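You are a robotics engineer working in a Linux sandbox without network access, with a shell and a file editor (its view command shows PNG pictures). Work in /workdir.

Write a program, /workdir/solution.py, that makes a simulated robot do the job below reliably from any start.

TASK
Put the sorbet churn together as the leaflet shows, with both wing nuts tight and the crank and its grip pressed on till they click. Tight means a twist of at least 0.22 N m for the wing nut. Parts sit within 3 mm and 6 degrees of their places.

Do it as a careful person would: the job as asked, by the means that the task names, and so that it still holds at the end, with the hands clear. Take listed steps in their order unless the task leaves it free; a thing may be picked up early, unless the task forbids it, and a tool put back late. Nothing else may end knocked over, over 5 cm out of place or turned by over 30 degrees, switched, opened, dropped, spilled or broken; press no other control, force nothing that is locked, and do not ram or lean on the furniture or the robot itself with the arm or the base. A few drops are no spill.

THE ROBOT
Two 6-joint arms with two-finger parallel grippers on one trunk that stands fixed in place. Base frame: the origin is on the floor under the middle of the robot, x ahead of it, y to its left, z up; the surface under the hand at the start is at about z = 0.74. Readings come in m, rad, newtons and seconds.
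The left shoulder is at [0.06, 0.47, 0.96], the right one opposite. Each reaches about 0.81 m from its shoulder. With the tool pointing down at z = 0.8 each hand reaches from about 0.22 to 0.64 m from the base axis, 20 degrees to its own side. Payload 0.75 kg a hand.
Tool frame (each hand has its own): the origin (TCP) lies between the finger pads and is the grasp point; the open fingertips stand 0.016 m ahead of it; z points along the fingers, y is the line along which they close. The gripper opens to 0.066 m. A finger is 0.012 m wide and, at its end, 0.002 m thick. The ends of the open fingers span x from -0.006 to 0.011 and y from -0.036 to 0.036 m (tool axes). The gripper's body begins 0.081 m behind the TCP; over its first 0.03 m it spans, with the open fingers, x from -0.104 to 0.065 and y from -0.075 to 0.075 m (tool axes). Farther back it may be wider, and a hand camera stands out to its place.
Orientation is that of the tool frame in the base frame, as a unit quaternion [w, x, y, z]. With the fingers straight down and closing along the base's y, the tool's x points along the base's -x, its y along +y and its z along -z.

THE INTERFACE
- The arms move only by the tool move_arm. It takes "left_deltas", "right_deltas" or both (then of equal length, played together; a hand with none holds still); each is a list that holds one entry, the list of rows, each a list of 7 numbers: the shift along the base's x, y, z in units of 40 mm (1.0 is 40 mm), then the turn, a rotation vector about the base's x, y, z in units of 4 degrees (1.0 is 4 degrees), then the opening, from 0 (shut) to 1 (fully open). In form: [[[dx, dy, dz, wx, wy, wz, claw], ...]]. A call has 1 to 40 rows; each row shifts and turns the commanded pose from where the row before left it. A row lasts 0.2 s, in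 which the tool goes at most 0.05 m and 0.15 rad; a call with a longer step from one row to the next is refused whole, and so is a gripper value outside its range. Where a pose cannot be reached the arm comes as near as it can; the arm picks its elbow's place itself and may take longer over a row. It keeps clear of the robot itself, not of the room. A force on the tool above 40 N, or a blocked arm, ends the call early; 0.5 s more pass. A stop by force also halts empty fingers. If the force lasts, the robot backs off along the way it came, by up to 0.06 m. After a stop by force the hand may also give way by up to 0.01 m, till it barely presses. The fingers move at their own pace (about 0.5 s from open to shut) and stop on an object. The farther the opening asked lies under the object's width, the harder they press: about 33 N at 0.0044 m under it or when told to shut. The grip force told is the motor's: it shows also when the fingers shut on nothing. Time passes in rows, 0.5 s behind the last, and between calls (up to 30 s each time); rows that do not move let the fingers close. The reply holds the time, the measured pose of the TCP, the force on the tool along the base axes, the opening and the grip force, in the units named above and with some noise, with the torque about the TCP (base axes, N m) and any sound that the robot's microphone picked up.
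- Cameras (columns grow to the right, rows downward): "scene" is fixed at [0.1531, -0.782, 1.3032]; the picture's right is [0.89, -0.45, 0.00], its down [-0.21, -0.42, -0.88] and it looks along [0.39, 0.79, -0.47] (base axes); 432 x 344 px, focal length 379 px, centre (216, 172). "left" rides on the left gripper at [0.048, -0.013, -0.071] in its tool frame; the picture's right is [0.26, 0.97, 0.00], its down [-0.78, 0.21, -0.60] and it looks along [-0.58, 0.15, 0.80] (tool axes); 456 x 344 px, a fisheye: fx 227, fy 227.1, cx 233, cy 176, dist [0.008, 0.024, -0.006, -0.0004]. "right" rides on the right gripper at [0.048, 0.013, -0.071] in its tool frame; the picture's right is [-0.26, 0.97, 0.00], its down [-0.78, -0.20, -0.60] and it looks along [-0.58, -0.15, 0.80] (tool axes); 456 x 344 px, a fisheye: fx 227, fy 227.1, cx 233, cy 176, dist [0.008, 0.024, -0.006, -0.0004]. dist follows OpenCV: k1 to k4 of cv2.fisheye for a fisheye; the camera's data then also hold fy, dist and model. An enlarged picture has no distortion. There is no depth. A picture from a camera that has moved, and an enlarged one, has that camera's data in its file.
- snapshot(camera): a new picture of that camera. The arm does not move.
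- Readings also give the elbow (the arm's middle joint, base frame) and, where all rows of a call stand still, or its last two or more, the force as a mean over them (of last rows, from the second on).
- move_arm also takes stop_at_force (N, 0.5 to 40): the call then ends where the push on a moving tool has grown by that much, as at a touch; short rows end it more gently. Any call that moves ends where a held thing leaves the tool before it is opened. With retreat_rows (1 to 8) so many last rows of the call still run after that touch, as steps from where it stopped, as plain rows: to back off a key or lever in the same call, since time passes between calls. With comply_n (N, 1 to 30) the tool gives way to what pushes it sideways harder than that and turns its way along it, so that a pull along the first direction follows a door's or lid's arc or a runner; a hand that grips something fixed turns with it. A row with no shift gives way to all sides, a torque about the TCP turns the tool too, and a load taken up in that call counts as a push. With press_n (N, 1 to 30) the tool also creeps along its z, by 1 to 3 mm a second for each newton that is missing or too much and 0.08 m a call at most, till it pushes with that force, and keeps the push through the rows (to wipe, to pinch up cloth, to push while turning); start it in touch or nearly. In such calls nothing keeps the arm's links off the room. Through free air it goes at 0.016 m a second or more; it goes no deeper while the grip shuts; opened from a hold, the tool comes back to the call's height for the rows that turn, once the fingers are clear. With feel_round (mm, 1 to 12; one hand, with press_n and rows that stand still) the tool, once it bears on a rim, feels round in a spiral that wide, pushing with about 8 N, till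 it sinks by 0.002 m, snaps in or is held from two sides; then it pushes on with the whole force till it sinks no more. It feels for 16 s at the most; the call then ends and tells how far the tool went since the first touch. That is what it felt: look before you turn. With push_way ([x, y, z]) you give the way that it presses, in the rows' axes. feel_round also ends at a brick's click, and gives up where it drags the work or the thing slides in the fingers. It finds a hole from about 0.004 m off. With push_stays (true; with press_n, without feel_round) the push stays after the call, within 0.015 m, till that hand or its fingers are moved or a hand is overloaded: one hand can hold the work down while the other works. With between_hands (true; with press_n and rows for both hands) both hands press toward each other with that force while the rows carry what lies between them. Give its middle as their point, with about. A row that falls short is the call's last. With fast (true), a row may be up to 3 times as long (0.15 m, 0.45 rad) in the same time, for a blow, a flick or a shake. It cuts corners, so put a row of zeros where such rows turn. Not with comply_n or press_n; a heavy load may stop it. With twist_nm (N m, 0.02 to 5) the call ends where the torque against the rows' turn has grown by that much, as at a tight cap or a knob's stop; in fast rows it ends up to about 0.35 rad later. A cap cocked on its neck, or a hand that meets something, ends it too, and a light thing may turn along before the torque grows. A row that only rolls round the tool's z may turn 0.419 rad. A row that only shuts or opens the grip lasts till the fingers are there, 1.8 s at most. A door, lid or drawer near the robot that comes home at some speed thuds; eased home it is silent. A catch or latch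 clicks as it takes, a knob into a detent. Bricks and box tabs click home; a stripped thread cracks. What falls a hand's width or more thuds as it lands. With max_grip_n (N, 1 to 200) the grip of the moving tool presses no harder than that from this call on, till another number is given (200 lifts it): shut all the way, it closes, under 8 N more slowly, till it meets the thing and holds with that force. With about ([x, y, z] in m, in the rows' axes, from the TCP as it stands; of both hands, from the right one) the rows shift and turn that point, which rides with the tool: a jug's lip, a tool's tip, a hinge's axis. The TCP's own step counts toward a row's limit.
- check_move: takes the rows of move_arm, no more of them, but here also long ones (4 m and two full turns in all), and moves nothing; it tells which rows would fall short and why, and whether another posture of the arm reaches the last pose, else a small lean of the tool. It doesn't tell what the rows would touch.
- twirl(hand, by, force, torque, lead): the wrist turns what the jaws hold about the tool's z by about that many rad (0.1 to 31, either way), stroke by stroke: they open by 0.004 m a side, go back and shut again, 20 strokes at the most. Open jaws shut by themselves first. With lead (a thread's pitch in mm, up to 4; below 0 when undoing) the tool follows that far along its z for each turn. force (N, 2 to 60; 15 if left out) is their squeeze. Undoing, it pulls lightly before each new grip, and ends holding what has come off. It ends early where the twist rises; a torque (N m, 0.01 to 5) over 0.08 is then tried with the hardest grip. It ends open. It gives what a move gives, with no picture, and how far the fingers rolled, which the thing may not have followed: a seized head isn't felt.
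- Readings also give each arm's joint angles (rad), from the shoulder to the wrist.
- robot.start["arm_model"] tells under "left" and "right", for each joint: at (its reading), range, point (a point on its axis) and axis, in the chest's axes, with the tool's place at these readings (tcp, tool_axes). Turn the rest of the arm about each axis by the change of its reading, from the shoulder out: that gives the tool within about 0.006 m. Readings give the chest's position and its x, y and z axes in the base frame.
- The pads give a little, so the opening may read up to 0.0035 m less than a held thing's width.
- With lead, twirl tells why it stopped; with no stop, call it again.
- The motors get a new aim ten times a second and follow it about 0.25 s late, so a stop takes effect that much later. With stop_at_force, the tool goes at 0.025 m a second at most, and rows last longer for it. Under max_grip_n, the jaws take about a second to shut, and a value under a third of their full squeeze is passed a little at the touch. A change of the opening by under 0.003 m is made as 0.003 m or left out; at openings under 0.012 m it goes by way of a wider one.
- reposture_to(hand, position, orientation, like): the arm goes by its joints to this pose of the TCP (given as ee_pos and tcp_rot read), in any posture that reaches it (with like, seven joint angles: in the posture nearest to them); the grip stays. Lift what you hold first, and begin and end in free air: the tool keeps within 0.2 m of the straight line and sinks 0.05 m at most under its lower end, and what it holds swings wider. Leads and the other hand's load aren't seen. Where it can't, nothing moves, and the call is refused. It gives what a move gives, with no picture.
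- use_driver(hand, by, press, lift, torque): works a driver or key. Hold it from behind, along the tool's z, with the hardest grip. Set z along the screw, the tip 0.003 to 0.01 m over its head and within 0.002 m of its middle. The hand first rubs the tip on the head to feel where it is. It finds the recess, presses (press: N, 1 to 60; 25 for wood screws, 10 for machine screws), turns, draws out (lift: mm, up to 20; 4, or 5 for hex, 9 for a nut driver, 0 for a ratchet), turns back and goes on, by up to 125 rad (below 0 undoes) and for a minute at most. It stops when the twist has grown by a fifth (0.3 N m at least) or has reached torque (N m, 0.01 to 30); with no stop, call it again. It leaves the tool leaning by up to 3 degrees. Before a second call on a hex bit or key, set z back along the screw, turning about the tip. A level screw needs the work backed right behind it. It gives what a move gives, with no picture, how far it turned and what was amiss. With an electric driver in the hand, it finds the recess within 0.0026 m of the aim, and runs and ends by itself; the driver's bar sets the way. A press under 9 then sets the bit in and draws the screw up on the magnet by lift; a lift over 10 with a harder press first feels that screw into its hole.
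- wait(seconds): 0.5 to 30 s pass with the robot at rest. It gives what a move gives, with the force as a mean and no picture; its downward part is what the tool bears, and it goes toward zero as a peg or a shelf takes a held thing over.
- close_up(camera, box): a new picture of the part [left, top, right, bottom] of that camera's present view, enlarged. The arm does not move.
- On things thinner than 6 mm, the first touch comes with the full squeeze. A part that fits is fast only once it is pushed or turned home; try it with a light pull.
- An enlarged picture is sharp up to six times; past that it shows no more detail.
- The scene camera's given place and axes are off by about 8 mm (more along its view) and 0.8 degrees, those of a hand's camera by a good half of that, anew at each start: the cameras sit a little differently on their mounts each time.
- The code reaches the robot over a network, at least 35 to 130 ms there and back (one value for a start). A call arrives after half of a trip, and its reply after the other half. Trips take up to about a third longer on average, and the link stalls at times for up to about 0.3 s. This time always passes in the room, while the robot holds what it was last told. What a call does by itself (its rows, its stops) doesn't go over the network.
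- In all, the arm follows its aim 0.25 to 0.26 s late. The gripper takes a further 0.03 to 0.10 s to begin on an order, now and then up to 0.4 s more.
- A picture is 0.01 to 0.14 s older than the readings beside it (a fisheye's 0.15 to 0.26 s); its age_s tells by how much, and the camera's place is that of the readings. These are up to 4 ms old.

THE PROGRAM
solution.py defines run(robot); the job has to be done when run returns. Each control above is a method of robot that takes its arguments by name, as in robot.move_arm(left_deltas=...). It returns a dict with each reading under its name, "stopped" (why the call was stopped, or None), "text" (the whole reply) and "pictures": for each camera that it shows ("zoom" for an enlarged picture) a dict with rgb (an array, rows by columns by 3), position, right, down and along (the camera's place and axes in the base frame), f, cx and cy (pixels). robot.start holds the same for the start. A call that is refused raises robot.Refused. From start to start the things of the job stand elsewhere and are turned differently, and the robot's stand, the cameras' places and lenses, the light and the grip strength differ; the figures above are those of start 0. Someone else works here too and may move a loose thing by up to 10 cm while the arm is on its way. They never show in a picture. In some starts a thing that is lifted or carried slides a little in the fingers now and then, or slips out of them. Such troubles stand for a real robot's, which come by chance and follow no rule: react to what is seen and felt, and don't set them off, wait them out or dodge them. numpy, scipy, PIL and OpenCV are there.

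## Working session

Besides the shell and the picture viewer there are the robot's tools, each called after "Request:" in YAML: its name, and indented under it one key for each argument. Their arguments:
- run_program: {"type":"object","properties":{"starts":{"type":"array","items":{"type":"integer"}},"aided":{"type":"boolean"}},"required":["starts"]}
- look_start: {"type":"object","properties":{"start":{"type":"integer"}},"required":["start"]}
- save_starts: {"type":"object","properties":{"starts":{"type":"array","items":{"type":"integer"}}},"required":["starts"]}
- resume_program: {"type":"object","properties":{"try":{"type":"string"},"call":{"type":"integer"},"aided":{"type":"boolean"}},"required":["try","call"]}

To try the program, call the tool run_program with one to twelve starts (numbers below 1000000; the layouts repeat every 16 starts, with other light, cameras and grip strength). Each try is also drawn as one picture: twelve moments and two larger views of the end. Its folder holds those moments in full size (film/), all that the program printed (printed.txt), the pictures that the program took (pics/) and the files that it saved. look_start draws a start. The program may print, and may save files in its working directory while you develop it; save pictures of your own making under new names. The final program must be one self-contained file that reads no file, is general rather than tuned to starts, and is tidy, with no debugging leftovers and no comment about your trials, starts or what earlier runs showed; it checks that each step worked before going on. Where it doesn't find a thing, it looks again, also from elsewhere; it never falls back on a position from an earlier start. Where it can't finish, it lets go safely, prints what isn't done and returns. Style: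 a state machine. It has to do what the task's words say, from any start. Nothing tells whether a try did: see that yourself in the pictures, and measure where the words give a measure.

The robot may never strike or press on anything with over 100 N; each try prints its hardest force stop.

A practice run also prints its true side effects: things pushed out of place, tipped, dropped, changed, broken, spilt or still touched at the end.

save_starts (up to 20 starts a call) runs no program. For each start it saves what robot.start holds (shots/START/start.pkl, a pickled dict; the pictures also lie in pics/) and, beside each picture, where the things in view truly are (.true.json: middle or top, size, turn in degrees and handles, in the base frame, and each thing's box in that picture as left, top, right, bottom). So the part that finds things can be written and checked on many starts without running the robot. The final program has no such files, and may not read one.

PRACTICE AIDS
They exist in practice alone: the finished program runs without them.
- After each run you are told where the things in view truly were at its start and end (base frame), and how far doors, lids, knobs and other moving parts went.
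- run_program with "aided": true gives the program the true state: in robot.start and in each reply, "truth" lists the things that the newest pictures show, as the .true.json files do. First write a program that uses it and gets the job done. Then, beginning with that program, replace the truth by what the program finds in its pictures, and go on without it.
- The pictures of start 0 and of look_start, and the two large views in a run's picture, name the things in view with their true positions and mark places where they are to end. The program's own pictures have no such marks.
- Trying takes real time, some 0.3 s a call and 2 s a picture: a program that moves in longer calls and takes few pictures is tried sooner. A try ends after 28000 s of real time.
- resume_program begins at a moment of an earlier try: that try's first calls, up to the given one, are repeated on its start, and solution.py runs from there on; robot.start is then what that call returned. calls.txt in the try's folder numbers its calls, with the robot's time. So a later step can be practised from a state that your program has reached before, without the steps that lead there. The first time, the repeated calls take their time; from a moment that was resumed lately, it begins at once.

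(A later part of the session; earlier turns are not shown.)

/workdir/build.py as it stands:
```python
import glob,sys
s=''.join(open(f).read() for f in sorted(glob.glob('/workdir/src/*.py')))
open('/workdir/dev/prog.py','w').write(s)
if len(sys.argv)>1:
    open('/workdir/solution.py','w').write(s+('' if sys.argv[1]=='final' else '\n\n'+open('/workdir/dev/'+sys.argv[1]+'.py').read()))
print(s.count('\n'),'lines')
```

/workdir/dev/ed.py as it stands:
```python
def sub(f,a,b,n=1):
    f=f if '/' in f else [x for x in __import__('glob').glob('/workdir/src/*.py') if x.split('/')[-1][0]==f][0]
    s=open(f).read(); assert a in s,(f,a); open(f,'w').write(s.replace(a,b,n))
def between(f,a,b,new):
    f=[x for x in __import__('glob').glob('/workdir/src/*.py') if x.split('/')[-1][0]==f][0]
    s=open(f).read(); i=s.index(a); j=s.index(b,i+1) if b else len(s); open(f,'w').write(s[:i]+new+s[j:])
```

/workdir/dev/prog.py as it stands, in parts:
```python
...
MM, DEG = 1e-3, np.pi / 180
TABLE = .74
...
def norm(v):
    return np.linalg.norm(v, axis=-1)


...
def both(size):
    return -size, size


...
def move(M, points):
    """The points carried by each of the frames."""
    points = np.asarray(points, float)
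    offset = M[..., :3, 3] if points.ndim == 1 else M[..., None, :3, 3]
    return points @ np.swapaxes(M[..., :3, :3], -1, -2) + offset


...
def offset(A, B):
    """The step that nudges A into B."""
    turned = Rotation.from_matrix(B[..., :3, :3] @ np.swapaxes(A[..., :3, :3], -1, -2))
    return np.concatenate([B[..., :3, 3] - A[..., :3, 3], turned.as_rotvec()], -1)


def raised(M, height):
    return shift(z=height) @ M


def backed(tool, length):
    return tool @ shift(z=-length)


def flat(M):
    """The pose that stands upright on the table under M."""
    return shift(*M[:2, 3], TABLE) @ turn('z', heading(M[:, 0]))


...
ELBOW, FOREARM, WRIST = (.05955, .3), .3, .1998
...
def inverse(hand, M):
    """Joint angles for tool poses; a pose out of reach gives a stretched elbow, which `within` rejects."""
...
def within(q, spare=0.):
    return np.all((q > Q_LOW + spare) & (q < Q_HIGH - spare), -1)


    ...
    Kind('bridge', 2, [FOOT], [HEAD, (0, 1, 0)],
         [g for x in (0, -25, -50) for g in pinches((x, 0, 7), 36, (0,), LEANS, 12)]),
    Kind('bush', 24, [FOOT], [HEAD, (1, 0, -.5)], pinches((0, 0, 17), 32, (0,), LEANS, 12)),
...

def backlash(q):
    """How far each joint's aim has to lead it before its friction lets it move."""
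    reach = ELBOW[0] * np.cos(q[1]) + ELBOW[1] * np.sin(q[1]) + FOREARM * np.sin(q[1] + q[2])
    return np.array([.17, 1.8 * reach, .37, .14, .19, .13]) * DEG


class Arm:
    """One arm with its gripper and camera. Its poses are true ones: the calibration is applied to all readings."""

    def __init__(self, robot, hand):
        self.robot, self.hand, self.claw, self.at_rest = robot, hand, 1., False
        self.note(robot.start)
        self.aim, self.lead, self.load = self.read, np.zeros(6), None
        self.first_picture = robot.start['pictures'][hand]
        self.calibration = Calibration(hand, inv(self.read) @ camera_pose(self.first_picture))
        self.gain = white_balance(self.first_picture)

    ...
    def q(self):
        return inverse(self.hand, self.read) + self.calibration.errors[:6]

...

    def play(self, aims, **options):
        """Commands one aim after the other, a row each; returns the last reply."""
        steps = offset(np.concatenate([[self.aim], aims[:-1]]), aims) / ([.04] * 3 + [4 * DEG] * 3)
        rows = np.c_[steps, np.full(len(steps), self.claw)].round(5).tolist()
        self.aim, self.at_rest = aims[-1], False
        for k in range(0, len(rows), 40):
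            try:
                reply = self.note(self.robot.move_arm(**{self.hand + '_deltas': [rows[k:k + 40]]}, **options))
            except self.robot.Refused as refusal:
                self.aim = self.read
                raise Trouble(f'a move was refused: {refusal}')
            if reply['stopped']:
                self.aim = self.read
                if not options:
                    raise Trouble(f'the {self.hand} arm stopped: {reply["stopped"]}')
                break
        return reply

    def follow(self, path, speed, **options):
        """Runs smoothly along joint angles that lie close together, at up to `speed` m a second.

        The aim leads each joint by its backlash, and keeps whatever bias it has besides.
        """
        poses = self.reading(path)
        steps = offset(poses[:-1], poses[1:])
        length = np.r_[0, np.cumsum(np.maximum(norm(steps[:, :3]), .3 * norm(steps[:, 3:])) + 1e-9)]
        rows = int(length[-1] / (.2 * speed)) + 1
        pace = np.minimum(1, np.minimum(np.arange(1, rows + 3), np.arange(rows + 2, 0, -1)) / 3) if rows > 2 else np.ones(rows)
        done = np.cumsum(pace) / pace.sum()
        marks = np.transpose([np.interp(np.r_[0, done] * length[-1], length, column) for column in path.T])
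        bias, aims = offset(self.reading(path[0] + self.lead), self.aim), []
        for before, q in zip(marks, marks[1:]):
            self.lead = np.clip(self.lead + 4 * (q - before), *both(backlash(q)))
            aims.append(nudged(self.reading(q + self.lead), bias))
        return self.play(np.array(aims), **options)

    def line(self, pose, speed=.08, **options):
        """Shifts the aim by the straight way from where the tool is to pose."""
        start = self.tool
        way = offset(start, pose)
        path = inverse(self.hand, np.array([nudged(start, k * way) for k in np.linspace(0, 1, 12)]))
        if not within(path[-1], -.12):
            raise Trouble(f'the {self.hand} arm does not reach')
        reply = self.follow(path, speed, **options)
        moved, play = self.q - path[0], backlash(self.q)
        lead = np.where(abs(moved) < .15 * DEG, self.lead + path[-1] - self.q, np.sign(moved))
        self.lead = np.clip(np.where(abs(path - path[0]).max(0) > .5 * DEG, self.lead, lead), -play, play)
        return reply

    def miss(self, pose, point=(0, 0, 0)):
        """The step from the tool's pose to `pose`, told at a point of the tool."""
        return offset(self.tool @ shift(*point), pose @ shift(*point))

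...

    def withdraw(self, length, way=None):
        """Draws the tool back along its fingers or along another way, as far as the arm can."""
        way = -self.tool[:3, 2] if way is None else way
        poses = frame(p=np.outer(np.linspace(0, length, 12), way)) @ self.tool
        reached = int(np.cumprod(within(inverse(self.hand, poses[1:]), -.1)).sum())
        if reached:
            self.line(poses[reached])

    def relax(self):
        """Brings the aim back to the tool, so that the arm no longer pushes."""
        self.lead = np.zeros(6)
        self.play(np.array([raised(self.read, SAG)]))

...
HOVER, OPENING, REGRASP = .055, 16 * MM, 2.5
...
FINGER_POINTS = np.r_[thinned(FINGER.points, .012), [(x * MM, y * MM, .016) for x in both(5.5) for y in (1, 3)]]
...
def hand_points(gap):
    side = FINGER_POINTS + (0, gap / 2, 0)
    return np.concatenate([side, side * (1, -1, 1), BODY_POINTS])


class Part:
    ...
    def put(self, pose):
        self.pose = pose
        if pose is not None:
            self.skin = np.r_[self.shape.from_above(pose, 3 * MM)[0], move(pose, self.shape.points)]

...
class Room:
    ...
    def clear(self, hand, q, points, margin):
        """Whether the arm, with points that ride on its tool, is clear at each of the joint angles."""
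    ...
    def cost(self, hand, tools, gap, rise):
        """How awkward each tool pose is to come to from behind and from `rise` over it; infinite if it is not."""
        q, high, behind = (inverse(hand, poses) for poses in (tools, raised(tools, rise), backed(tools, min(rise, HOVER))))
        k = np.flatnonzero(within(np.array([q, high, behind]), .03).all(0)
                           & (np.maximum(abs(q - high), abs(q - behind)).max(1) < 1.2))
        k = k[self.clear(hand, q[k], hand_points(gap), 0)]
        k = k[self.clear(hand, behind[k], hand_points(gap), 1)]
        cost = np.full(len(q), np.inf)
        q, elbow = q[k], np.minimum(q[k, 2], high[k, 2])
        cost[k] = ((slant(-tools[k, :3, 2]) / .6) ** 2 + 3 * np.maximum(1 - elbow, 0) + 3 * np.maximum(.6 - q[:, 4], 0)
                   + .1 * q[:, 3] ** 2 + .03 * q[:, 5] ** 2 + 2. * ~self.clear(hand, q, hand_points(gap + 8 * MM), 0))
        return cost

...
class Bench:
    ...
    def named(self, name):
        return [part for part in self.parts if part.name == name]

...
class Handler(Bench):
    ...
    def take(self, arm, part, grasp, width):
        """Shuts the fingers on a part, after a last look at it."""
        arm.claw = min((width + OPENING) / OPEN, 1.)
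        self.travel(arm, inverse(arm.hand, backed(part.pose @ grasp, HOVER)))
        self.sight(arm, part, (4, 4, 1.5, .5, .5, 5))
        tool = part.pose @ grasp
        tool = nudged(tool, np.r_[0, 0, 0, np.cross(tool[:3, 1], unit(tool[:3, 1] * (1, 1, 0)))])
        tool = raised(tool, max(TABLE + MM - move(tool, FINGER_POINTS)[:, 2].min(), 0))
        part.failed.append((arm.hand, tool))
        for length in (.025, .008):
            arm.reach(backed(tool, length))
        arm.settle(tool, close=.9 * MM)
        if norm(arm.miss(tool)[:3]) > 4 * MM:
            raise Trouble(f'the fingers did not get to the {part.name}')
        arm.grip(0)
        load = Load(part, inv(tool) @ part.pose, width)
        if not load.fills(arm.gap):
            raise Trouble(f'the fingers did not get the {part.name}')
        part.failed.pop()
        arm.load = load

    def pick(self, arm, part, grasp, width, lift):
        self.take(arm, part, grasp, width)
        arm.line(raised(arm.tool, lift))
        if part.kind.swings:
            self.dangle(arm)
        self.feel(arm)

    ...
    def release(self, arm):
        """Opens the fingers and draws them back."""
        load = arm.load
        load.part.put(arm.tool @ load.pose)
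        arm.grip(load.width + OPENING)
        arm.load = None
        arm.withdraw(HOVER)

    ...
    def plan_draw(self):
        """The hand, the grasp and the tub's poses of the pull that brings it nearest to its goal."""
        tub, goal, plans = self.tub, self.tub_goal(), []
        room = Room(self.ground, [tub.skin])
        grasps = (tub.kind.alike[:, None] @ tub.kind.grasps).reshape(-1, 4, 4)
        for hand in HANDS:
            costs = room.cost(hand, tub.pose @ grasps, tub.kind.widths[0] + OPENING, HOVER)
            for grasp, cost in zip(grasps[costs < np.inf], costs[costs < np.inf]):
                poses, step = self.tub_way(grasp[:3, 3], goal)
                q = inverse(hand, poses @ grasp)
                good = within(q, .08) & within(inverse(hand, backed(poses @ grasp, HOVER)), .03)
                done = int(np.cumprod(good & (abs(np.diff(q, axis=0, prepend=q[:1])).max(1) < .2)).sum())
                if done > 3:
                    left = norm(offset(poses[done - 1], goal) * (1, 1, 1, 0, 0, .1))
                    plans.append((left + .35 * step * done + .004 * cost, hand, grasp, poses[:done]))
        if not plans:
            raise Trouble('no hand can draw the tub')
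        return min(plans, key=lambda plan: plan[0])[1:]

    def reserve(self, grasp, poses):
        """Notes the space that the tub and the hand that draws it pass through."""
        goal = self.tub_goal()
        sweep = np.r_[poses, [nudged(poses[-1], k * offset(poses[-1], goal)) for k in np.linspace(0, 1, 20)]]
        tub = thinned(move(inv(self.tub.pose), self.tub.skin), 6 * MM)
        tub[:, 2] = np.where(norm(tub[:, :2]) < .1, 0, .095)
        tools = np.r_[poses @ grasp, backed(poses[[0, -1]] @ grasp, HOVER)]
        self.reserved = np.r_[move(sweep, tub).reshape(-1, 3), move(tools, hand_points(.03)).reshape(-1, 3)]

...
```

```bash
cd /workdir; cat > /tmp/e.py <<'EOF'
exec(open('/workdir/dev/ed.py').read())
between('a',"    turned = Rotation.from_matrix(B","def raised",'''    R, way = B[..., :3, :3] @ np.swapaxes(A[..., :3, :3], -1, -2), B[..., :3, 3] - A[..., :3, 3]
    return np.concatenate([way, Rotation.from_matrix(R.reshape(-1, 3, 3)).as_rotvec().reshape(way.shape)], -1)


''')
between('d','def backlash(q):','class Arm','')
sub('d',"        self.aim, self.lead, self.load = self.read, np.zeros(6), None","        self.aim, self.lead, self.slop, self.load = self.read, np.zeros(6), np.ones(6), None")
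sub('d','''    def play(self''','''    def backlash(self, q):
        """How far each joint's aim has to lead it before its friction lets it move; slop is learnt in short moves."""
        reach = ELBOW[0] * np.cos(q[1]) + ELBOW[1] * np.sin(q[1]) + FOREARM * np.sin(q[1] + q[2])
        return np.array([.15, 1.8 * max(reach, .1), .37, .14, .19, .13]) * DEG * self.slop

    def play(self''')
sub('d',"*both(backlash(q))","*both(self.backlash(q))")
between('d',"        reply = self.follow(path, speed, **options)","    def miss(",'''        before = self.lead
        reply = self.follow(path, speed, **options)
        wanted, moved, play = path[-1] - path[0], self.q - path[0], self.backlash(self.q)
        if norm(way[:3]) < .012 and self.force[2] < 8 and not options:
            excess = (moved - wanted) * np.sign(wanted) * (abs(self.lead - before) > play)
            self.slop = np.clip(self.slop * np.clip(1 - .25 * excess / play, .75, 1.1), .3, 1.3)
        lead = np.where(abs(moved) < .15 * DEG, self.lead + wanted - moved, np.sign(moved))
        self.lead = np.clip(np.where(abs(path - path[0]).max(0) > .5 * DEG, self.lead, lead), *both(self.backlash(self.q)))
        return reply

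''')
between('d','    def withdraw(','    def relax','''    def rise(self, height):
        """Goes straight up, as far as the arm can."""
        poses = raised(self.tool, np.linspace(0, height, 12))
        reached = int(np.cumprod(within(inverse(self.hand, poses[1:]), -.1)).sum())
        if reached:
            self.line(poses[reached])

''')
sub('g',"arm.withdraw(HOVER)","arm.rise(HOVER)")
sub('i',"arm.withdraw(HOVER)","arm.rise(HOVER)")
sub('g',"Opens the fingers and draws them back.","Opens the fingers and lifts them off.")
sub('g',"""        tool = raised(tool, max(TABLE + MM - move(tool, FINGER_POINTS)[:, 2].min(), 0))""","""        tool = raised(tool, max(TABLE + 1.5 * MM - move(tool, FINGER_POINTS)[:, 2].min(), 0))""")
sub('g',"""        for length in (.025, .008):
            arm.reach(backed(tool, length))
""","""        for height in (.035, .018, .007):
            arm.reach(raised(tool, height))
""")
sub('g',"        arm.line(raised(arm.tool, lift))","        arm.rise(lift)")
sub('g',"within(inverse(hand, backed(poses @ grasp, HOVER)), .03)","within(inverse(hand, raised(poses @ grasp, HOVER)), .03)")
sub('g',"backed(poses[[0, -1]] @ grasp, HOVER)]","backed(poses[[0, -1]] @ grasp, HOVER)]")
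sub('e',"""        k = k[self.clear(hand, behind[k], hand_points(gap), 1)]
""","""        k = k[self.clear(hand, behind[k], hand_points(gap), 1)]
""")
sub('b',"for x in (0, -25, -50) for g in","for x in (0, -12) for g in")
EOF
python3 /tmp/e.py; python3 build.py e2; cat > dev/cfg.py <<'EOF'
def stop(job): return job.state=='insert' and job.move.part.name=='nut'
def prep(job):
    job.mishaps=0;p=job.churn.named('bridge')[0];p.put(flat(p.pose))
    for a in job.churn.arms.values(): a.slop=np.ones(6)
EOF
echo "025_start2 555" > resume.txt
```

```text
1882 lines
```

Request:
resume_program:
  try: "025_start2"
  call: 555
  aided: true

```text
start 2: the program ran to its end; ended at 784 s after 40 calls; force stops 1, the hardest at 40 N; side effects: churn bridge is still touched; picture: runs/027_start2/film.png
truly, at the start (base frame, m): churn tub middle [0.518, 0.066, 0.839], turned -89.0 degrees; churn can middle [0.293, -0.095, 0.804], turned -162.0 degrees; cold pack middle [0.462, -0.13, 0.814], turned 93.0 degrees; cold pack middle [0.297, 0.035, 0.814], turned -94.0 degrees; cold pack middle [0.299, -0.192, 0.814], turned -5.0 degrees; cold pack middle [0.325, 0.171, 0.814], turned 135.0 degrees; dasher middle [0.511, 0.398, 0.747], turned -78.0 degrees; can lid middle [0.563, -0.179, 0.755], turned -173.0 degrees; churn bridge middle [0.482, 0.287, 0.749], turned -177.0 degrees; brass bush middle [0.361, -0.305, 0.751], turned -2.0 degrees; wing nut middle [0.487, -0.384, 0.751], turned -166.0 degrees; wing nut middle [0.551, -0.277, 0.751], turned 4.0 degrees; crank middle [0.477, -0.333, 0.751], turned 179.0 degrees; crank grip middle [0.618, -0.351, 0.754], turned -83.0 degrees
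truly, at the end (base frame, m): churn tub middle [0.377, -0.098, 0.839], turned -32.0 degrees; churn can middle [0.377, -0.099, 0.822], turned -162.0 degrees; cold pack middle [0.44, -0.084, 0.832], turned 104.0 degrees; cold pack middle [0.317, -0.112, 0.832], turned -77.0 degrees; cold pack middle [0.394, -0.157, 0.832], turned 14.0 degrees; cold pack middle [0.364, -0.036, 0.832], turned -169.0 degrees; dasher middle [0.377, -0.099, 0.861], turned -166.0 degrees; can lid middle [0.376, -0.099, 0.893], turned 125.0 degrees; churn bridge middle [0.379, -0.099, 0.953], turned -31.0 degrees; brass bush middle [0.361, -0.305, 0.751], turned -2.0 degrees; wing nut middle [0.487, -0.384, 0.751], turned -166.0 degrees; wing nut middle [0.551, -0.277, 0.751], turned 4.0 degrees; crank middle [0.477, -0.333, 0.751], turned 179.0 degrees; crank grip middle [0.618, -0.351, 0.754], turned -83.0 degrees; folded blue t-shirt middle [0.431, -0.555, 0.771], turned -89.0 degrees; folded blue t-shirt middle [0.43, -0.563, 0.75], turned -91.0 degrees
pick: the left arm stopped: stopped in row 6 (left hand): the held thing left the tool; the commanded pose is now the measured one
insert: the left arm stopped: stopped in row 2 (left hand): the force on the tool passed its limit at 40 N (the readings are from after the stop); the commanded pose is now the measured one
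CRASH recover RuntimeError('held') [('run', 1897), ('step', 1792), ('recover', 1802)]
```

```bash
cd /workdir && ls && wc -l src/*.py && cat build.py && cat dev/e2.py dev/cfg.py && cat resume.txt; ls runs | tail -8
```

```text
build.py
dev
mont.py
pics
resume.txt
runs
shots
solution.py
src
start0
v
  147 src/a_geometry.py
  275 src/b_shapes.py
  310 src/c_vision.py
  160 src/d_arm.py
  208 src/e_plan.py
  235 src/f_bench.py
  225 src/g_hands.py
  215 src/h_churn.py
  107 src/i_job.py
 1882 total
import glob,sys
s=''.join(open(f).read() for f in sorted(glob.glob('/workdir/src/*.py')))
open('/workdir/dev/prog.py','w').write(s)
if len(sys.argv)>1:
    open('/workdir/solution.py','w').write(s+('' if sys.argv[1]=='final' else '\n\n'+open('/workdir/dev/'+sys.argv[1]+'.py').read()))
print(s.count('\n'),'lines')
exec(open('/workdir/dev/hook.py').read())
def run(robot):
    robot,job=begin(robot)
    job=job or Job(robot)
    cfg=dict(globals());exec(open('/workdir/dev/cfg.py').read(),cfg)
    b=job.churn
    try:
        cfg.get('prep',lambda job:0)(job)
        while job.state:
            m=job.move
            checkpoint(job,job.state+(f' {m.part.name} {m.hand} cost{m.cost:.1f} lean{slant(-(m.part.pose@m.grasp)[:3,2])/DEG:.0f}/{slant(-(m.pose@m.grasp)[:3,2])/DEG:.0f} {m.part.pose[:2,3]/MM}->{m.pose[:2,3]/MM}' if job.state=='pick' else ''))
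            if cfg['stop'](job): break
            job.step()
    except Exception as e:
        import traceback;L(traceback.format_exc());print('CRASH',job.state,repr(e),[(f.name,f.lineno) for f in traceback.extract_tb(e.__traceback__)][-3:])
    if b.bare is not None: showmap(b)
def stop(job): return job.state=='insert' and job.move.part.name=='nut'
def prep(job):
    job.mishaps=0;p=job.churn.named('bridge')[0];p.put(flat(p.pose))
    for a in job.churn.arms.values(): a.slop=np.ones(6)
025_start2 555
020_start2
021_start2
022_start2
023_start2
024_start2
025_start2
026_start2
027_start2
```

```bash
cd /workdir && cat src/a_*.py src/b_*.py
```

```text
"""Puts the sorbet churn together.

The hand cameras first calibrate the arms on the tub and find the parts. The tub is drawn to where the right hand
can stand upright over both studs. Then each part is picked up, measured in the fingers, lined up by sight, set in
its place and checked. `Job` at the end of the file is the state machine; lengths are metres unless marked mm.
"""
import collections
import itertools

import cv2
import numpy as np
from scipy.linalg import block_diag
from scipy.optimize import least_squares
from scipy.spatial import ConvexHull
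from scipy.spatial.transform import Rotation

cv2.setNumThreads(1)
MM, DEG = 1e-3, np.pi / 180
TABLE = .74
UP = np.array([0., 0., 1.])
HANDS = ('right', 'left')


class Trouble(Exception):
    """A step that did not work as it should."""


# ---------------------------------------------------------------------------------------------------- geometry

def norm(v):
    return np.linalg.norm(v, axis=-1)


def unit(v):
    return v / (norm(v)[..., None] + 1e-12)


def wrap(angle, period=2 * np.pi):
    return (angle + period / 2) % period - period / 2


def both(size):
    return -size, size


def frame(R=np.eye(3), p=(0, 0, 0)):
    R, p = np.asarray(R, float), np.asarray(p, float)
    M = np.zeros(np.broadcast_shapes(R.shape[:-2], p.shape[:-1]) + (4, 4))
    M[..., :3, :3], M[..., :3, 3], M[..., 3, 3] = R, p, 1
    return M


def shift(x=0., y=0., z=0.):
    return frame(p=np.stack(np.broadcast_arrays(x, y, z), -1))


def turn(axis, angle):
    """Frames turned about the x, y or z axis."""
    i, j = {'x': (1, 2), 'y': (2, 0), 'z': (0, 1)}[axis]
    M = np.tile(np.eye(4), np.shape(angle) + (1, 1))
    M[..., i, i] = M[..., j, j] = np.cos(angle)
    M[..., j, i], M[..., i, j] = np.sin(angle), -np.sin(angle)
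    return M


def inv(M):
    R = np.swapaxes(M[..., :3, :3], -1, -2)
    return frame(R, -(R @ M[..., :3, 3:])[..., 0])


def move(M, points):
    """The points carried by each of the frames."""
    points = np.asarray(points, float)
    offset = M[..., :3, 3] if points.ndim == 1 else M[..., None, :3, 3]
    return points @ np.swapaxes(M[..., :3, :3], -1, -2) + offset


def nudged(M, step):
    """M shifted by step[:3] and turned about its own origin by step[3:], both in the outer frame's axes."""
    return frame(Rotation.from_rotvec(step[3:]).as_matrix() @ M[:3, :3], M[:3, 3] + step[:3])


def offset(A, B):
    """The step that nudges A into B."""
    R, way = B[..., :3, :3] @ np.swapaxes(A[..., :3, :3], -1, -2), B[..., :3, 3] - A[..., :3, 3]
    return np.concatenate([way, Rotation.from_matrix(R.reshape(-1, 3, 3)).as_rotvec().reshape(way.shape)], -1)


def raised(M, height):
    return shift(z=height) @ M


def backed(tool, length):
    return tool @ shift(z=-length)


def flat(M):
    """The pose that stands upright on the table under M."""
    return shift(*M[:2, 3], TABLE) @ turn('z', heading(M[:, 0]))


def heading(v):
    return np.arctan2(v[..., 1], v[..., 0])


def slant(v):
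    """The angle between a direction and straight up."""
    return np.arccos(np.clip(unit(v)[..., 2], -1, 1))


# -------------------------------------------------------------------------------------------------- kinematics

SHOULDER = {'left': np.array([.06, .47, .96]), 'right': np.array([.06, -.47, .96])}
SIDE = {'left': -1, 'right': 1}
ELBOW, FOREARM, WRIST = (.05955, .3), .3, .1998
Q_LOW = np.array([-2.9, -1.7, .55, -2.4, .3, -2.95])
Q_HIGH = np.array([2.9, 1.15, 2.95, 2.4, 2.05, 2.95])
DOWN = turn('y', np.pi)


def links(hand, q):
    """The frames of the upper arm, the forearm and the tool for joint angles q."""
    q, s = np.moveaxis(q, -1, 0), SIDE[hand]
    upper = frame(p=SHOULDER[hand]) @ turn('z', s * q[0]) @ turn('y', q[1])
    fore = upper @ shift(ELBOW[0], 0, ELBOW[1]) @ turn('y', q[2])
    wrist = fore @ shift(z=FOREARM) @ turn('z', s * q[3]) @ turn('y', q[4])
    return upper, fore, wrist @ turn('z', s * q[5]) @ shift(z=WRIST)


def forward(hand, q):
    return links(hand, q)[2]


def inverse(hand, M):
    """Joint angles for tool poses; a pose out of reach gives a stretched elbow, which `within` rejects."""
    w = M[..., :3, 3] - WRIST * M[..., :3, 2] - SHOULDER[hand]
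    upper, bend = np.hypot(*ELBOW), np.arctan2(*ELBOW)
    e = np.arccos(np.clip((norm(w) ** 2 - upper ** 2 - FOREARM ** 2) / (2 * upper * FOREARM), -1, 1))
    lift = slant(w) - np.arctan2(FOREARM * np.sin(e), upper + FOREARM * np.cos(e))
    W = turn('y', -lift - e) @ turn('z', -heading(w)) @ M
    s = SIDE[hand]
    return np.stack([s * heading(w), lift - bend, e + bend, s * heading(W[..., 2]), slant(W[..., :3, 2]),
                     s * np.arctan2(W[..., 2, 1], -W[..., 2, 0])], -1)


def within(q, spare=0.):
    return np.all((q > Q_LOW + spare) & (q < Q_HIGH - spare), -1)


# ------------------------------------------------------------------------------------------------------ shapes

COLOURS = ('blue', 'green', 'red', 'yellow', 'wood', 'pale', 'metal', 'dark')
SHARP = np.zeros((2, 3))


class Convex:
    """A convex piece: half-spaces, cut by a round wall about the z of its frame if it has a radius."""

    def __init__(self, planes, radius=None, pose=np.eye(4)):
        self.planes, self.radius, self.pose = np.array(planes, float), radius, pose
        self.lines, self.circles = [], []

    def moved(self, M):
        piece = Convex(self.planes, self.radius, M @ self.pose)
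        piece.lines, piece.circles = self.lines, self.circles
        return piece

    def span(self, eye, points, grow, widen):
        """Where the rays from eye to the points enter and leave the piece, as fractions of their length."""
        R, p = self.pose[:3, :3], self.pose[:3, 3]
        o, d = (eye - p) @ R, (points - eye) @ R
        rate = d @ self.planes[:, :3].T
        rate[rate == 0] = 1e-12
        t = (grow - self.planes[:, 3] - o @ self.planes[:, :3].T) / rate
        a, b = np.where(rate < 0, t, -9.).max(1), np.where(rate > 0, t, 9.).min(1)
        if self.radius:
            o, d = o[..., :2], d[:, :2] + 1e-9
            A, B = (d * d).sum(1), (d * o).sum(1)
            disc = B * B - A * ((o * o).sum(-1) - (self.radius + widen) ** 2)
            root = np.sqrt(np.maximum(disc, 0))
            a, b = np.maximum(a, (-B - root) / A), np.where(disc > 0, np.minimum(b, (root - B) / A), -9.)
        return a, b


def hull(corners, pose=np.eye(4)):
    """The convex piece with these corners (mm). A blunt edge carries its faces' normals: it shows only in outline."""
    corners = np.array(corners, float) * MM
    faces = ConvexHull(corners)
    piece = Convex(np.unique(faces.equations.round(7), axis=0), None, pose)
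    for i, triangle in enumerate(faces.simplices):
        for k, j in enumerate(faces.neighbors[i]):
            normals = faces.equations[[i, j], :3]
            if i < j and normals[0] @ normals[1] < .999:
                piece.lines.append((*corners[np.delete(triangle, k)], normals * (normals[0] @ normals[1] > .64)))
    return piece


def box(xs, ys, zs, pose=np.eye(4)):
    return hull(list(itertools.product(xs, ys, zs)), pose)


def rod(radius, bottom, top, x=0., rims=(True, True)):
    """An upright cylinder (mm); rims tells which of its two rims show as edges."""
    piece = Convex([(0, 0, -1, bottom * MM), (0, 0, 1, -top * MM)], radius * MM, shift(x * MM))
    piece.circles = [z * MM for z, shows in zip((bottom, top), rims) if shows]
    return piece


def bore(radius, bottom, top, x=0.):
    """A hole of which only the upper rim shows."""
    return rod(radius, bottom, top, x, (False, True))


def ring(radius, z, angles):
    return [(radius * np.cos(a * DEG), radius * np.sin(a * DEG), z) for a in angles]


class Shape:
    """Solids, each (colour, body, holes...), with points along their edges."""

    def __init__(self, solids, step=MM):
        self.solids, self.walls, runs, faces = solids, [], [], []

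        def spread(length):
            n = max(2, int(length / step))
            return (np.arange(n) + .5) / n

        for colour, body, *holes in solids:
            for piece in (body, *holes):
                own = [(a + np.outer(.04 + .92 * spread(norm(b - a)), b - a), unit(b - a), normals)
                       for a, b, normals in piece.lines]
                for z in piece.circles:
                    a = 2 * np.pi * spread(2 * np.pi * piece.radius)
                    own.append((np.c_[piece.radius * np.cos(a), piece.radius * np.sin(a), z + 0 * a],
                                np.c_[-np.sin(a), np.cos(a), 0 * a], SHARP))
                for p, d, normals in own:
                    faces += [normals @ piece.pose[:3, :3].T] * len(p)
                    runs.append((move(piece.pose, p), np.broadcast_to(d, p.shape) @ piece.pose[:3, :3].T,
                                 np.full(len(p), COLOURS.index(colour)), np.full(len(p), len(runs))))
            if body.radius:
                bottom, top = body.planes[0, 3], -body.planes[1, 3]
                self.walls.append((body, bottom + (top - bottom) * spread(top - bottom), COLOURS.index(colour)))
        self.fixed = [np.concatenate(column) for column in zip(*runs)]
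        self.points, self.faces = self.fixed[0], np.array(faces)
        self.middle = (self.points.min(0) + self.points.max(0)) / 2
        self.radius = norm(self.points - self.middle).max() + 2 * MM

    def edges(self, eye):
        """Edge points, directions, colours and edge numbers as seen from eye, with the outlines of round walls."""
        shown = (self.faces * (eye - self.points)[:, None]).sum(-1).prod(-1) <= 0
        runs = [[column[shown] for column in self.fixed]]
        for body, z, colour in self.walls:
            o = move(inv(body.pose), eye)
            half = np.arccos(min(1., body.radius / (norm(o[:2]) + 1e-9)))
            for a in heading(o) + np.array(both(half)) if half > .2 else ():
                points = move(body.pose @ turn('z', a), np.c_[body.radius + 0 * z, 0 * z, z])
                runs.append((points, np.tile(body.pose[:3, 2], (len(z), 1)), np.full(len(z), colour),
                             np.full(len(z), self.fixed[3][-1] + len(runs))))
        return [np.concatenate(column) for column in zip(*runs)]

    def strike(self, eye, points, grow=-.15 * MM):
        """How far along each ray from eye to a point the shape begins (1: it does not), and its colour there."""
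        first, colours = np.ones(len(points)), np.full(len(points), -1)
        eye = np.broadcast_to(eye, points.shape)
        d = points - eye
        t = np.clip((d * (self.middle - eye)).sum(1) / (d * d).sum(1), 0, 1)
        near = np.flatnonzero(norm(eye + t[:, None] * d - self.middle) < self.radius + max(grow, 0))
        eye, points = eye[near], points[near]
        for colour, body, *holes in self.solids if len(near) else ():
            a, b = body.span(eye, points, grow, grow)
            a = np.maximum(a, 0)
            for hole in holes:
                into, out = hole.span(eye, points, abs(grow) + 1e-6, 1e-6 - grow)
                a = np.where((into <= a) & (out > a), out, a)
            hit = (a < b) & (a < first[near])
            first[near[hit]], colours[near[hit]] = a[hit], COLOURS.index(colour)
        return first, colours

    def hides(self, pose, eye, points, grow=-.15 * MM):
        """Which of the points the shape hides from the eye when it stands at pose."""
        back = inv(pose)
        return self.strike(move(back, eye), move(back, points), grow)[0] < 1

    def from_above(self, pose, step):
        """The points where upright rays on a grid meet the shape, and its colours there."""
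        points = move(pose, self.points)
        low, high = points.min(0) - MM, points.max(0) + MM
        x, y = np.meshgrid(*[np.arange(low[k] + .6 * step, high[k], step) for k in range(2)])
        top, bottom = (np.c_[x.ravel(), y.ravel(), np.full(x.size, z)] for z in (high[2], low[2]))
        t, colours = self.strike(move(inv(pose), top), move(inv(pose), bottom), 0)
        return (top + t[:, None] * (bottom - top))[t < 1], colours[t < 1]


def tub_shape():
    inside = rod(85.5, 18, 140, rims=(False, False))
    return Shape([('wood', rod(96.3, 0, 140), bore(85.5, 18, 140)),
                  ('wood', rod(97.4, 18.5, 36), inside), ('wood', rod(97.4, 105, 122), inside)]
                 + [('green', box((k * 97.6, k * 125.1), both(12.8), (100, 170))) for k in both(1)]
                 + [('metal', bore(3.7, 170, 198, k * STUD / MM)) for k in both(1)]
                 + [('wood', box((54.5, 85.5), both(2.9), (18, 120), turn('z', k * np.pi / 2))) for k in range(4)], 2 * MM)


def pack_shape():
    facets = np.linspace(-36.1, 36.1, 9)
    body = hull([p for z in (0, 114.5) for p in ring(81.9, z, facets) + ring(55.3, z, both(36.1))], shift(-CAP))
    body.lines = [(a, b, normals) for a, b, normals in body.lines if min(a[0], b[0]) > .05 or a[1] * b[1] > 0]
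    hollow = rod(55.3, 0, 114.5, -CAP / MM, (False, False))
    for z in (0, 114.5):
        arc = np.array(ring(55.3, z, facets)) * MM
        body.lines += [(a, b, SHARP) for a, b in zip(arc, arc[1:])]
    return Shape([('blue', body, hollow), ('pale', rod(10.1, 114.5, 148.2))])


def nut_shape():
    wing = ((6.8, 3.8), (20.5, 9), (20.5, 22), (6.8, 17.3))
    return Shape([('metal', rod(10, 0, 16.2), bore(4.2, 0, 16.2))]
                 + [('metal', hull([(k * x, y, z) for y in both(2.7) for x, z in wing])) for k in both(1)])


def grip_shape():
    levels = [ring(r, z, np.arange(22.5, 360, 45)) for r, z in ((12.2, 0), (12.2, 28), (14.5, 41), (13.4, 50), (6.8, 55))]
    stem, head = hull(sum(levels[:2], [])), hull(sum(levels[1:], []))
    for piece in (stem, head):
        piece.lines = [line for line in piece.lines if not np.allclose((line[0][2], line[1][2]), 28 * MM)]
    return Shape([('wood', stem, rod(4.2, 0, 28, rims=(True, False))), ('wood', head)])


def dasher_shape():
    return Shape([('metal', rod(4.5, 0, 8)), ('metal', rod(6.85, 8, 181)), ('metal', box(both(4.2), both(4.2), (181, 197.5)))]
                 + [('pale', box((k * 29.5, k * 39.5), both(6), (12.5, 106))) for k in both(1)]
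                 + [('pale', box(both(29.5), both(3.5), (z - 5.7, z + 5.7))) for z in (21, 60, 99)])


STUD, CAP, PIN, NECK = .112, .068, .072, .168
SHAPES = {
    'tub': tub_shape(), 'pack': pack_shape(), 'nut': nut_shape(), 'grip': grip_shape(), 'dasher': dasher_shape(),
    'can': Shape([('metal', rod(45, 0, 128), bore(42.2, 4, 128)), ('metal', bore(9.2, 4, 14), bore(6, 4, 14))]),
    'lid': Shape([('metal', rod(41, 0, 8, rims=(True, False)), rod(7.4, 0, 30, rims=(True, False))),
                  ('metal', rod(47, 8, 12), rod(7.4, 0, 30, rims=(False, False))),
                  ('metal', rod(15, 12, 30), bore(7.4, 0, 30))]),
    'bridge': Shape([('green', box(both(128), both(18), (0, 12)), rod(11, 0, 12),
                      *[rod(4.5, 0, 12, k * STUD / MM) for k in both(1)])]
                    + [('green', box((k * 34.5, k * 77.5), both(3.4), (12, 18))) for k in both(1)]),
    'bush': Shape([('yellow', rod(10, 0, 10, rims=(True, False)), rod(7.3, 0, 22, rims=(True, False))),
                   ('yellow', rod(16, 10, 22), bore(7.3, 0, 22))]),
    'crank': Shape([('red', box(both(13), both(13), (0, 18)), box(both(5.5), both(5.5), (0, 18))),
                    ('red', box((13, 81.5), both(7.3), (0, 9))), ('metal', rod(4, 9, 36, PIN / MM))]),
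}


def finger_shape():
    tip, neck, base, root = ([(x, y, z) for x in xs for y in ys] for xs, ys, z in (
        ((-5.2, 6), (1, 3.2), 17), ((-20, 21), (6.5, 22), -38), ((-28, 33), (8, 25), -53), ((-24, 26), (8, 25), -80)))
    return Shape([('dark', hull(tip + neck)), ('dark', hull(neck + base + root))], 7 * MM)


FINGER, OPEN = finger_shape(), .066
BODY = Shape([('dark', box(both(22), both(75), (-105, -78))), ('dark', box((38, 65), both(24), (-90, -64))),
              ('dark', box((-104, 40), both(32), (-235, -84)))], 20 * MM)


def fingers(tool, gap):
    """The two fingers of a tool as (shape, pose)."""
    return [(FINGER, tool @ np.diag([1., k, 1, 1]) @ shift(y=gap / 2)) for k in both(1)]


# ------------------------------------------------------------------------------------------------------- parts

def lying(shape, down):
    """The pose of a shape that rests, over the origin, on the face of its hull that is nearest to facing down."""
    normals = ConvexHull(shape.points).equations[:, :3]
    normal = normals[(normals @ unit(np.array(down, float))).argmax()]
    pose = frame(Rotation.align_vectors([-UP], [normal])[0].as_matrix())
    points = move(pose, shape.points)
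    return shift(*-(points.min(0) + points.max(0))[:2] / 2, -points[:, 2].min()) @ pose


def pinches(point, width, azimuths, leans, reach=6):
    """Grasps as (tool in the part's frame, width) that close level on a point (mm), from above or leaning.

    The point lies `reach` mm ahead of the TCP. At azimuth 0 the fingers close along the part's y.
    """
    return [(frame(p=np.array(point) * MM) @ turn('z', a * DEG) @ turn('y', -lean * DEG) @ DOWN @ shift(z=-reach * MM),
             width * MM) for a in azimuths for lean in leans]


class Kind:
    """What parts of one sort share: shape, turns about z that leave it alike, ways to rest and grasps.

    Rough grasps serve only to move it over the table. A part that swings is left to hang upright in the fingers.
    """

    def __init__(self, name, symmetry, usual, other, grasps, rough=(), swings=False):
        self.name, self.shape, self.swings = name, SHAPES[name], swings
        self.alike = turn('z', np.arange(symmetry) * 2 * np.pi / symmetry)
        self.rests = [lying(self.shape, down) for down in usual + other]
        self.usual = self.rests[:len(usual)]
        self.grasps, self.widths = (np.array(column) for column in zip(*grasps, *rough))
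        self.fitting = np.arange(len(self.grasps)) < len(grasps)

    def yaws(self, rest):
        """The turns on the table under which a resting part looks different."""
        period = 360 / len(self.alike) if abs(rest[2, 2]) > .99 else 360
        return np.arange(0, period, min(15, .3 / self.shape.radius) if period > 15 else 15) * DEG


FOOT, HEAD, LEANS = (0, 0, -1), (0, 0, 1), range(-35, 51, 5)
KINDS = {kind.name: kind for kind in (
    Kind('tub', 2, [FOOT], [], [(turn('z', a * DEG) @ grasp, width) for a in (-55, -40, -25, -11, 11, 25, 40, 55)
                                for grasp, width in pinches((0, 91, 130), 11, (0, 180), range(-30, 51, 10), 8)]),
    Kind('can', 24, [FOOT], [(1, 0, 0), HEAD], pinches((0, 43.6, 116), 3, (0, 180), LEANS)),
    Kind('pack', 1, [FOOT], [(1, 0, 0), (-1, 0, 0)], pinches((0, 0, 138), 20.5, range(0, 360, 15), range(-40, 51, 10), 11)),
    Kind('dasher', 2, [(0, 1, 0)], [], pinches((0, 0, NECK / MM), 13, (90,), range(-130, 131, 5), 13.5), swings=True),
    Kind('lid', 24, [FOOT], [HEAD], pinches((0, 0, 22), 30, (0,), LEANS, 9)),
    Kind('bridge', 2, [FOOT], [HEAD, (0, 1, 0)],
         [g for x in (0, -12) for g in pinches((x, 0, 7), 36, (0,), LEANS, 12)]),
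    Kind('bush', 24, [FOOT], [HEAD, (1, 0, -.5)], pinches((0, 0, 17), 32, (0,), LEANS, 12)),
    Kind('nut', 2, [FOOT], [(.4, 1, -.1), HEAD], pinches((0, 0, 10), 20, (0,), (0,), 10),
         pinches((0, 0, 10), 20, (0, -20, 20), LEANS, 10) + pinches((0, 0, 15), 41, (90,), LEANS, 10)),
    Kind('crank', 1, [FOOT, (0, 1, 0), (0, -1, 0)], [HEAD], pinches((0, 0, 10), 26, (0, 180), LEANS, 10)
         + pinches((PIN / MM, 0, 27), 8, (90, 270), range(-90, 91, 5), 12)),
    Kind('grip', 8, [(1, 0, -.05)], [FOOT], pinches((0, 0, 24), 22.5, (0,), range(-90, 91, 5), 9)))}
```

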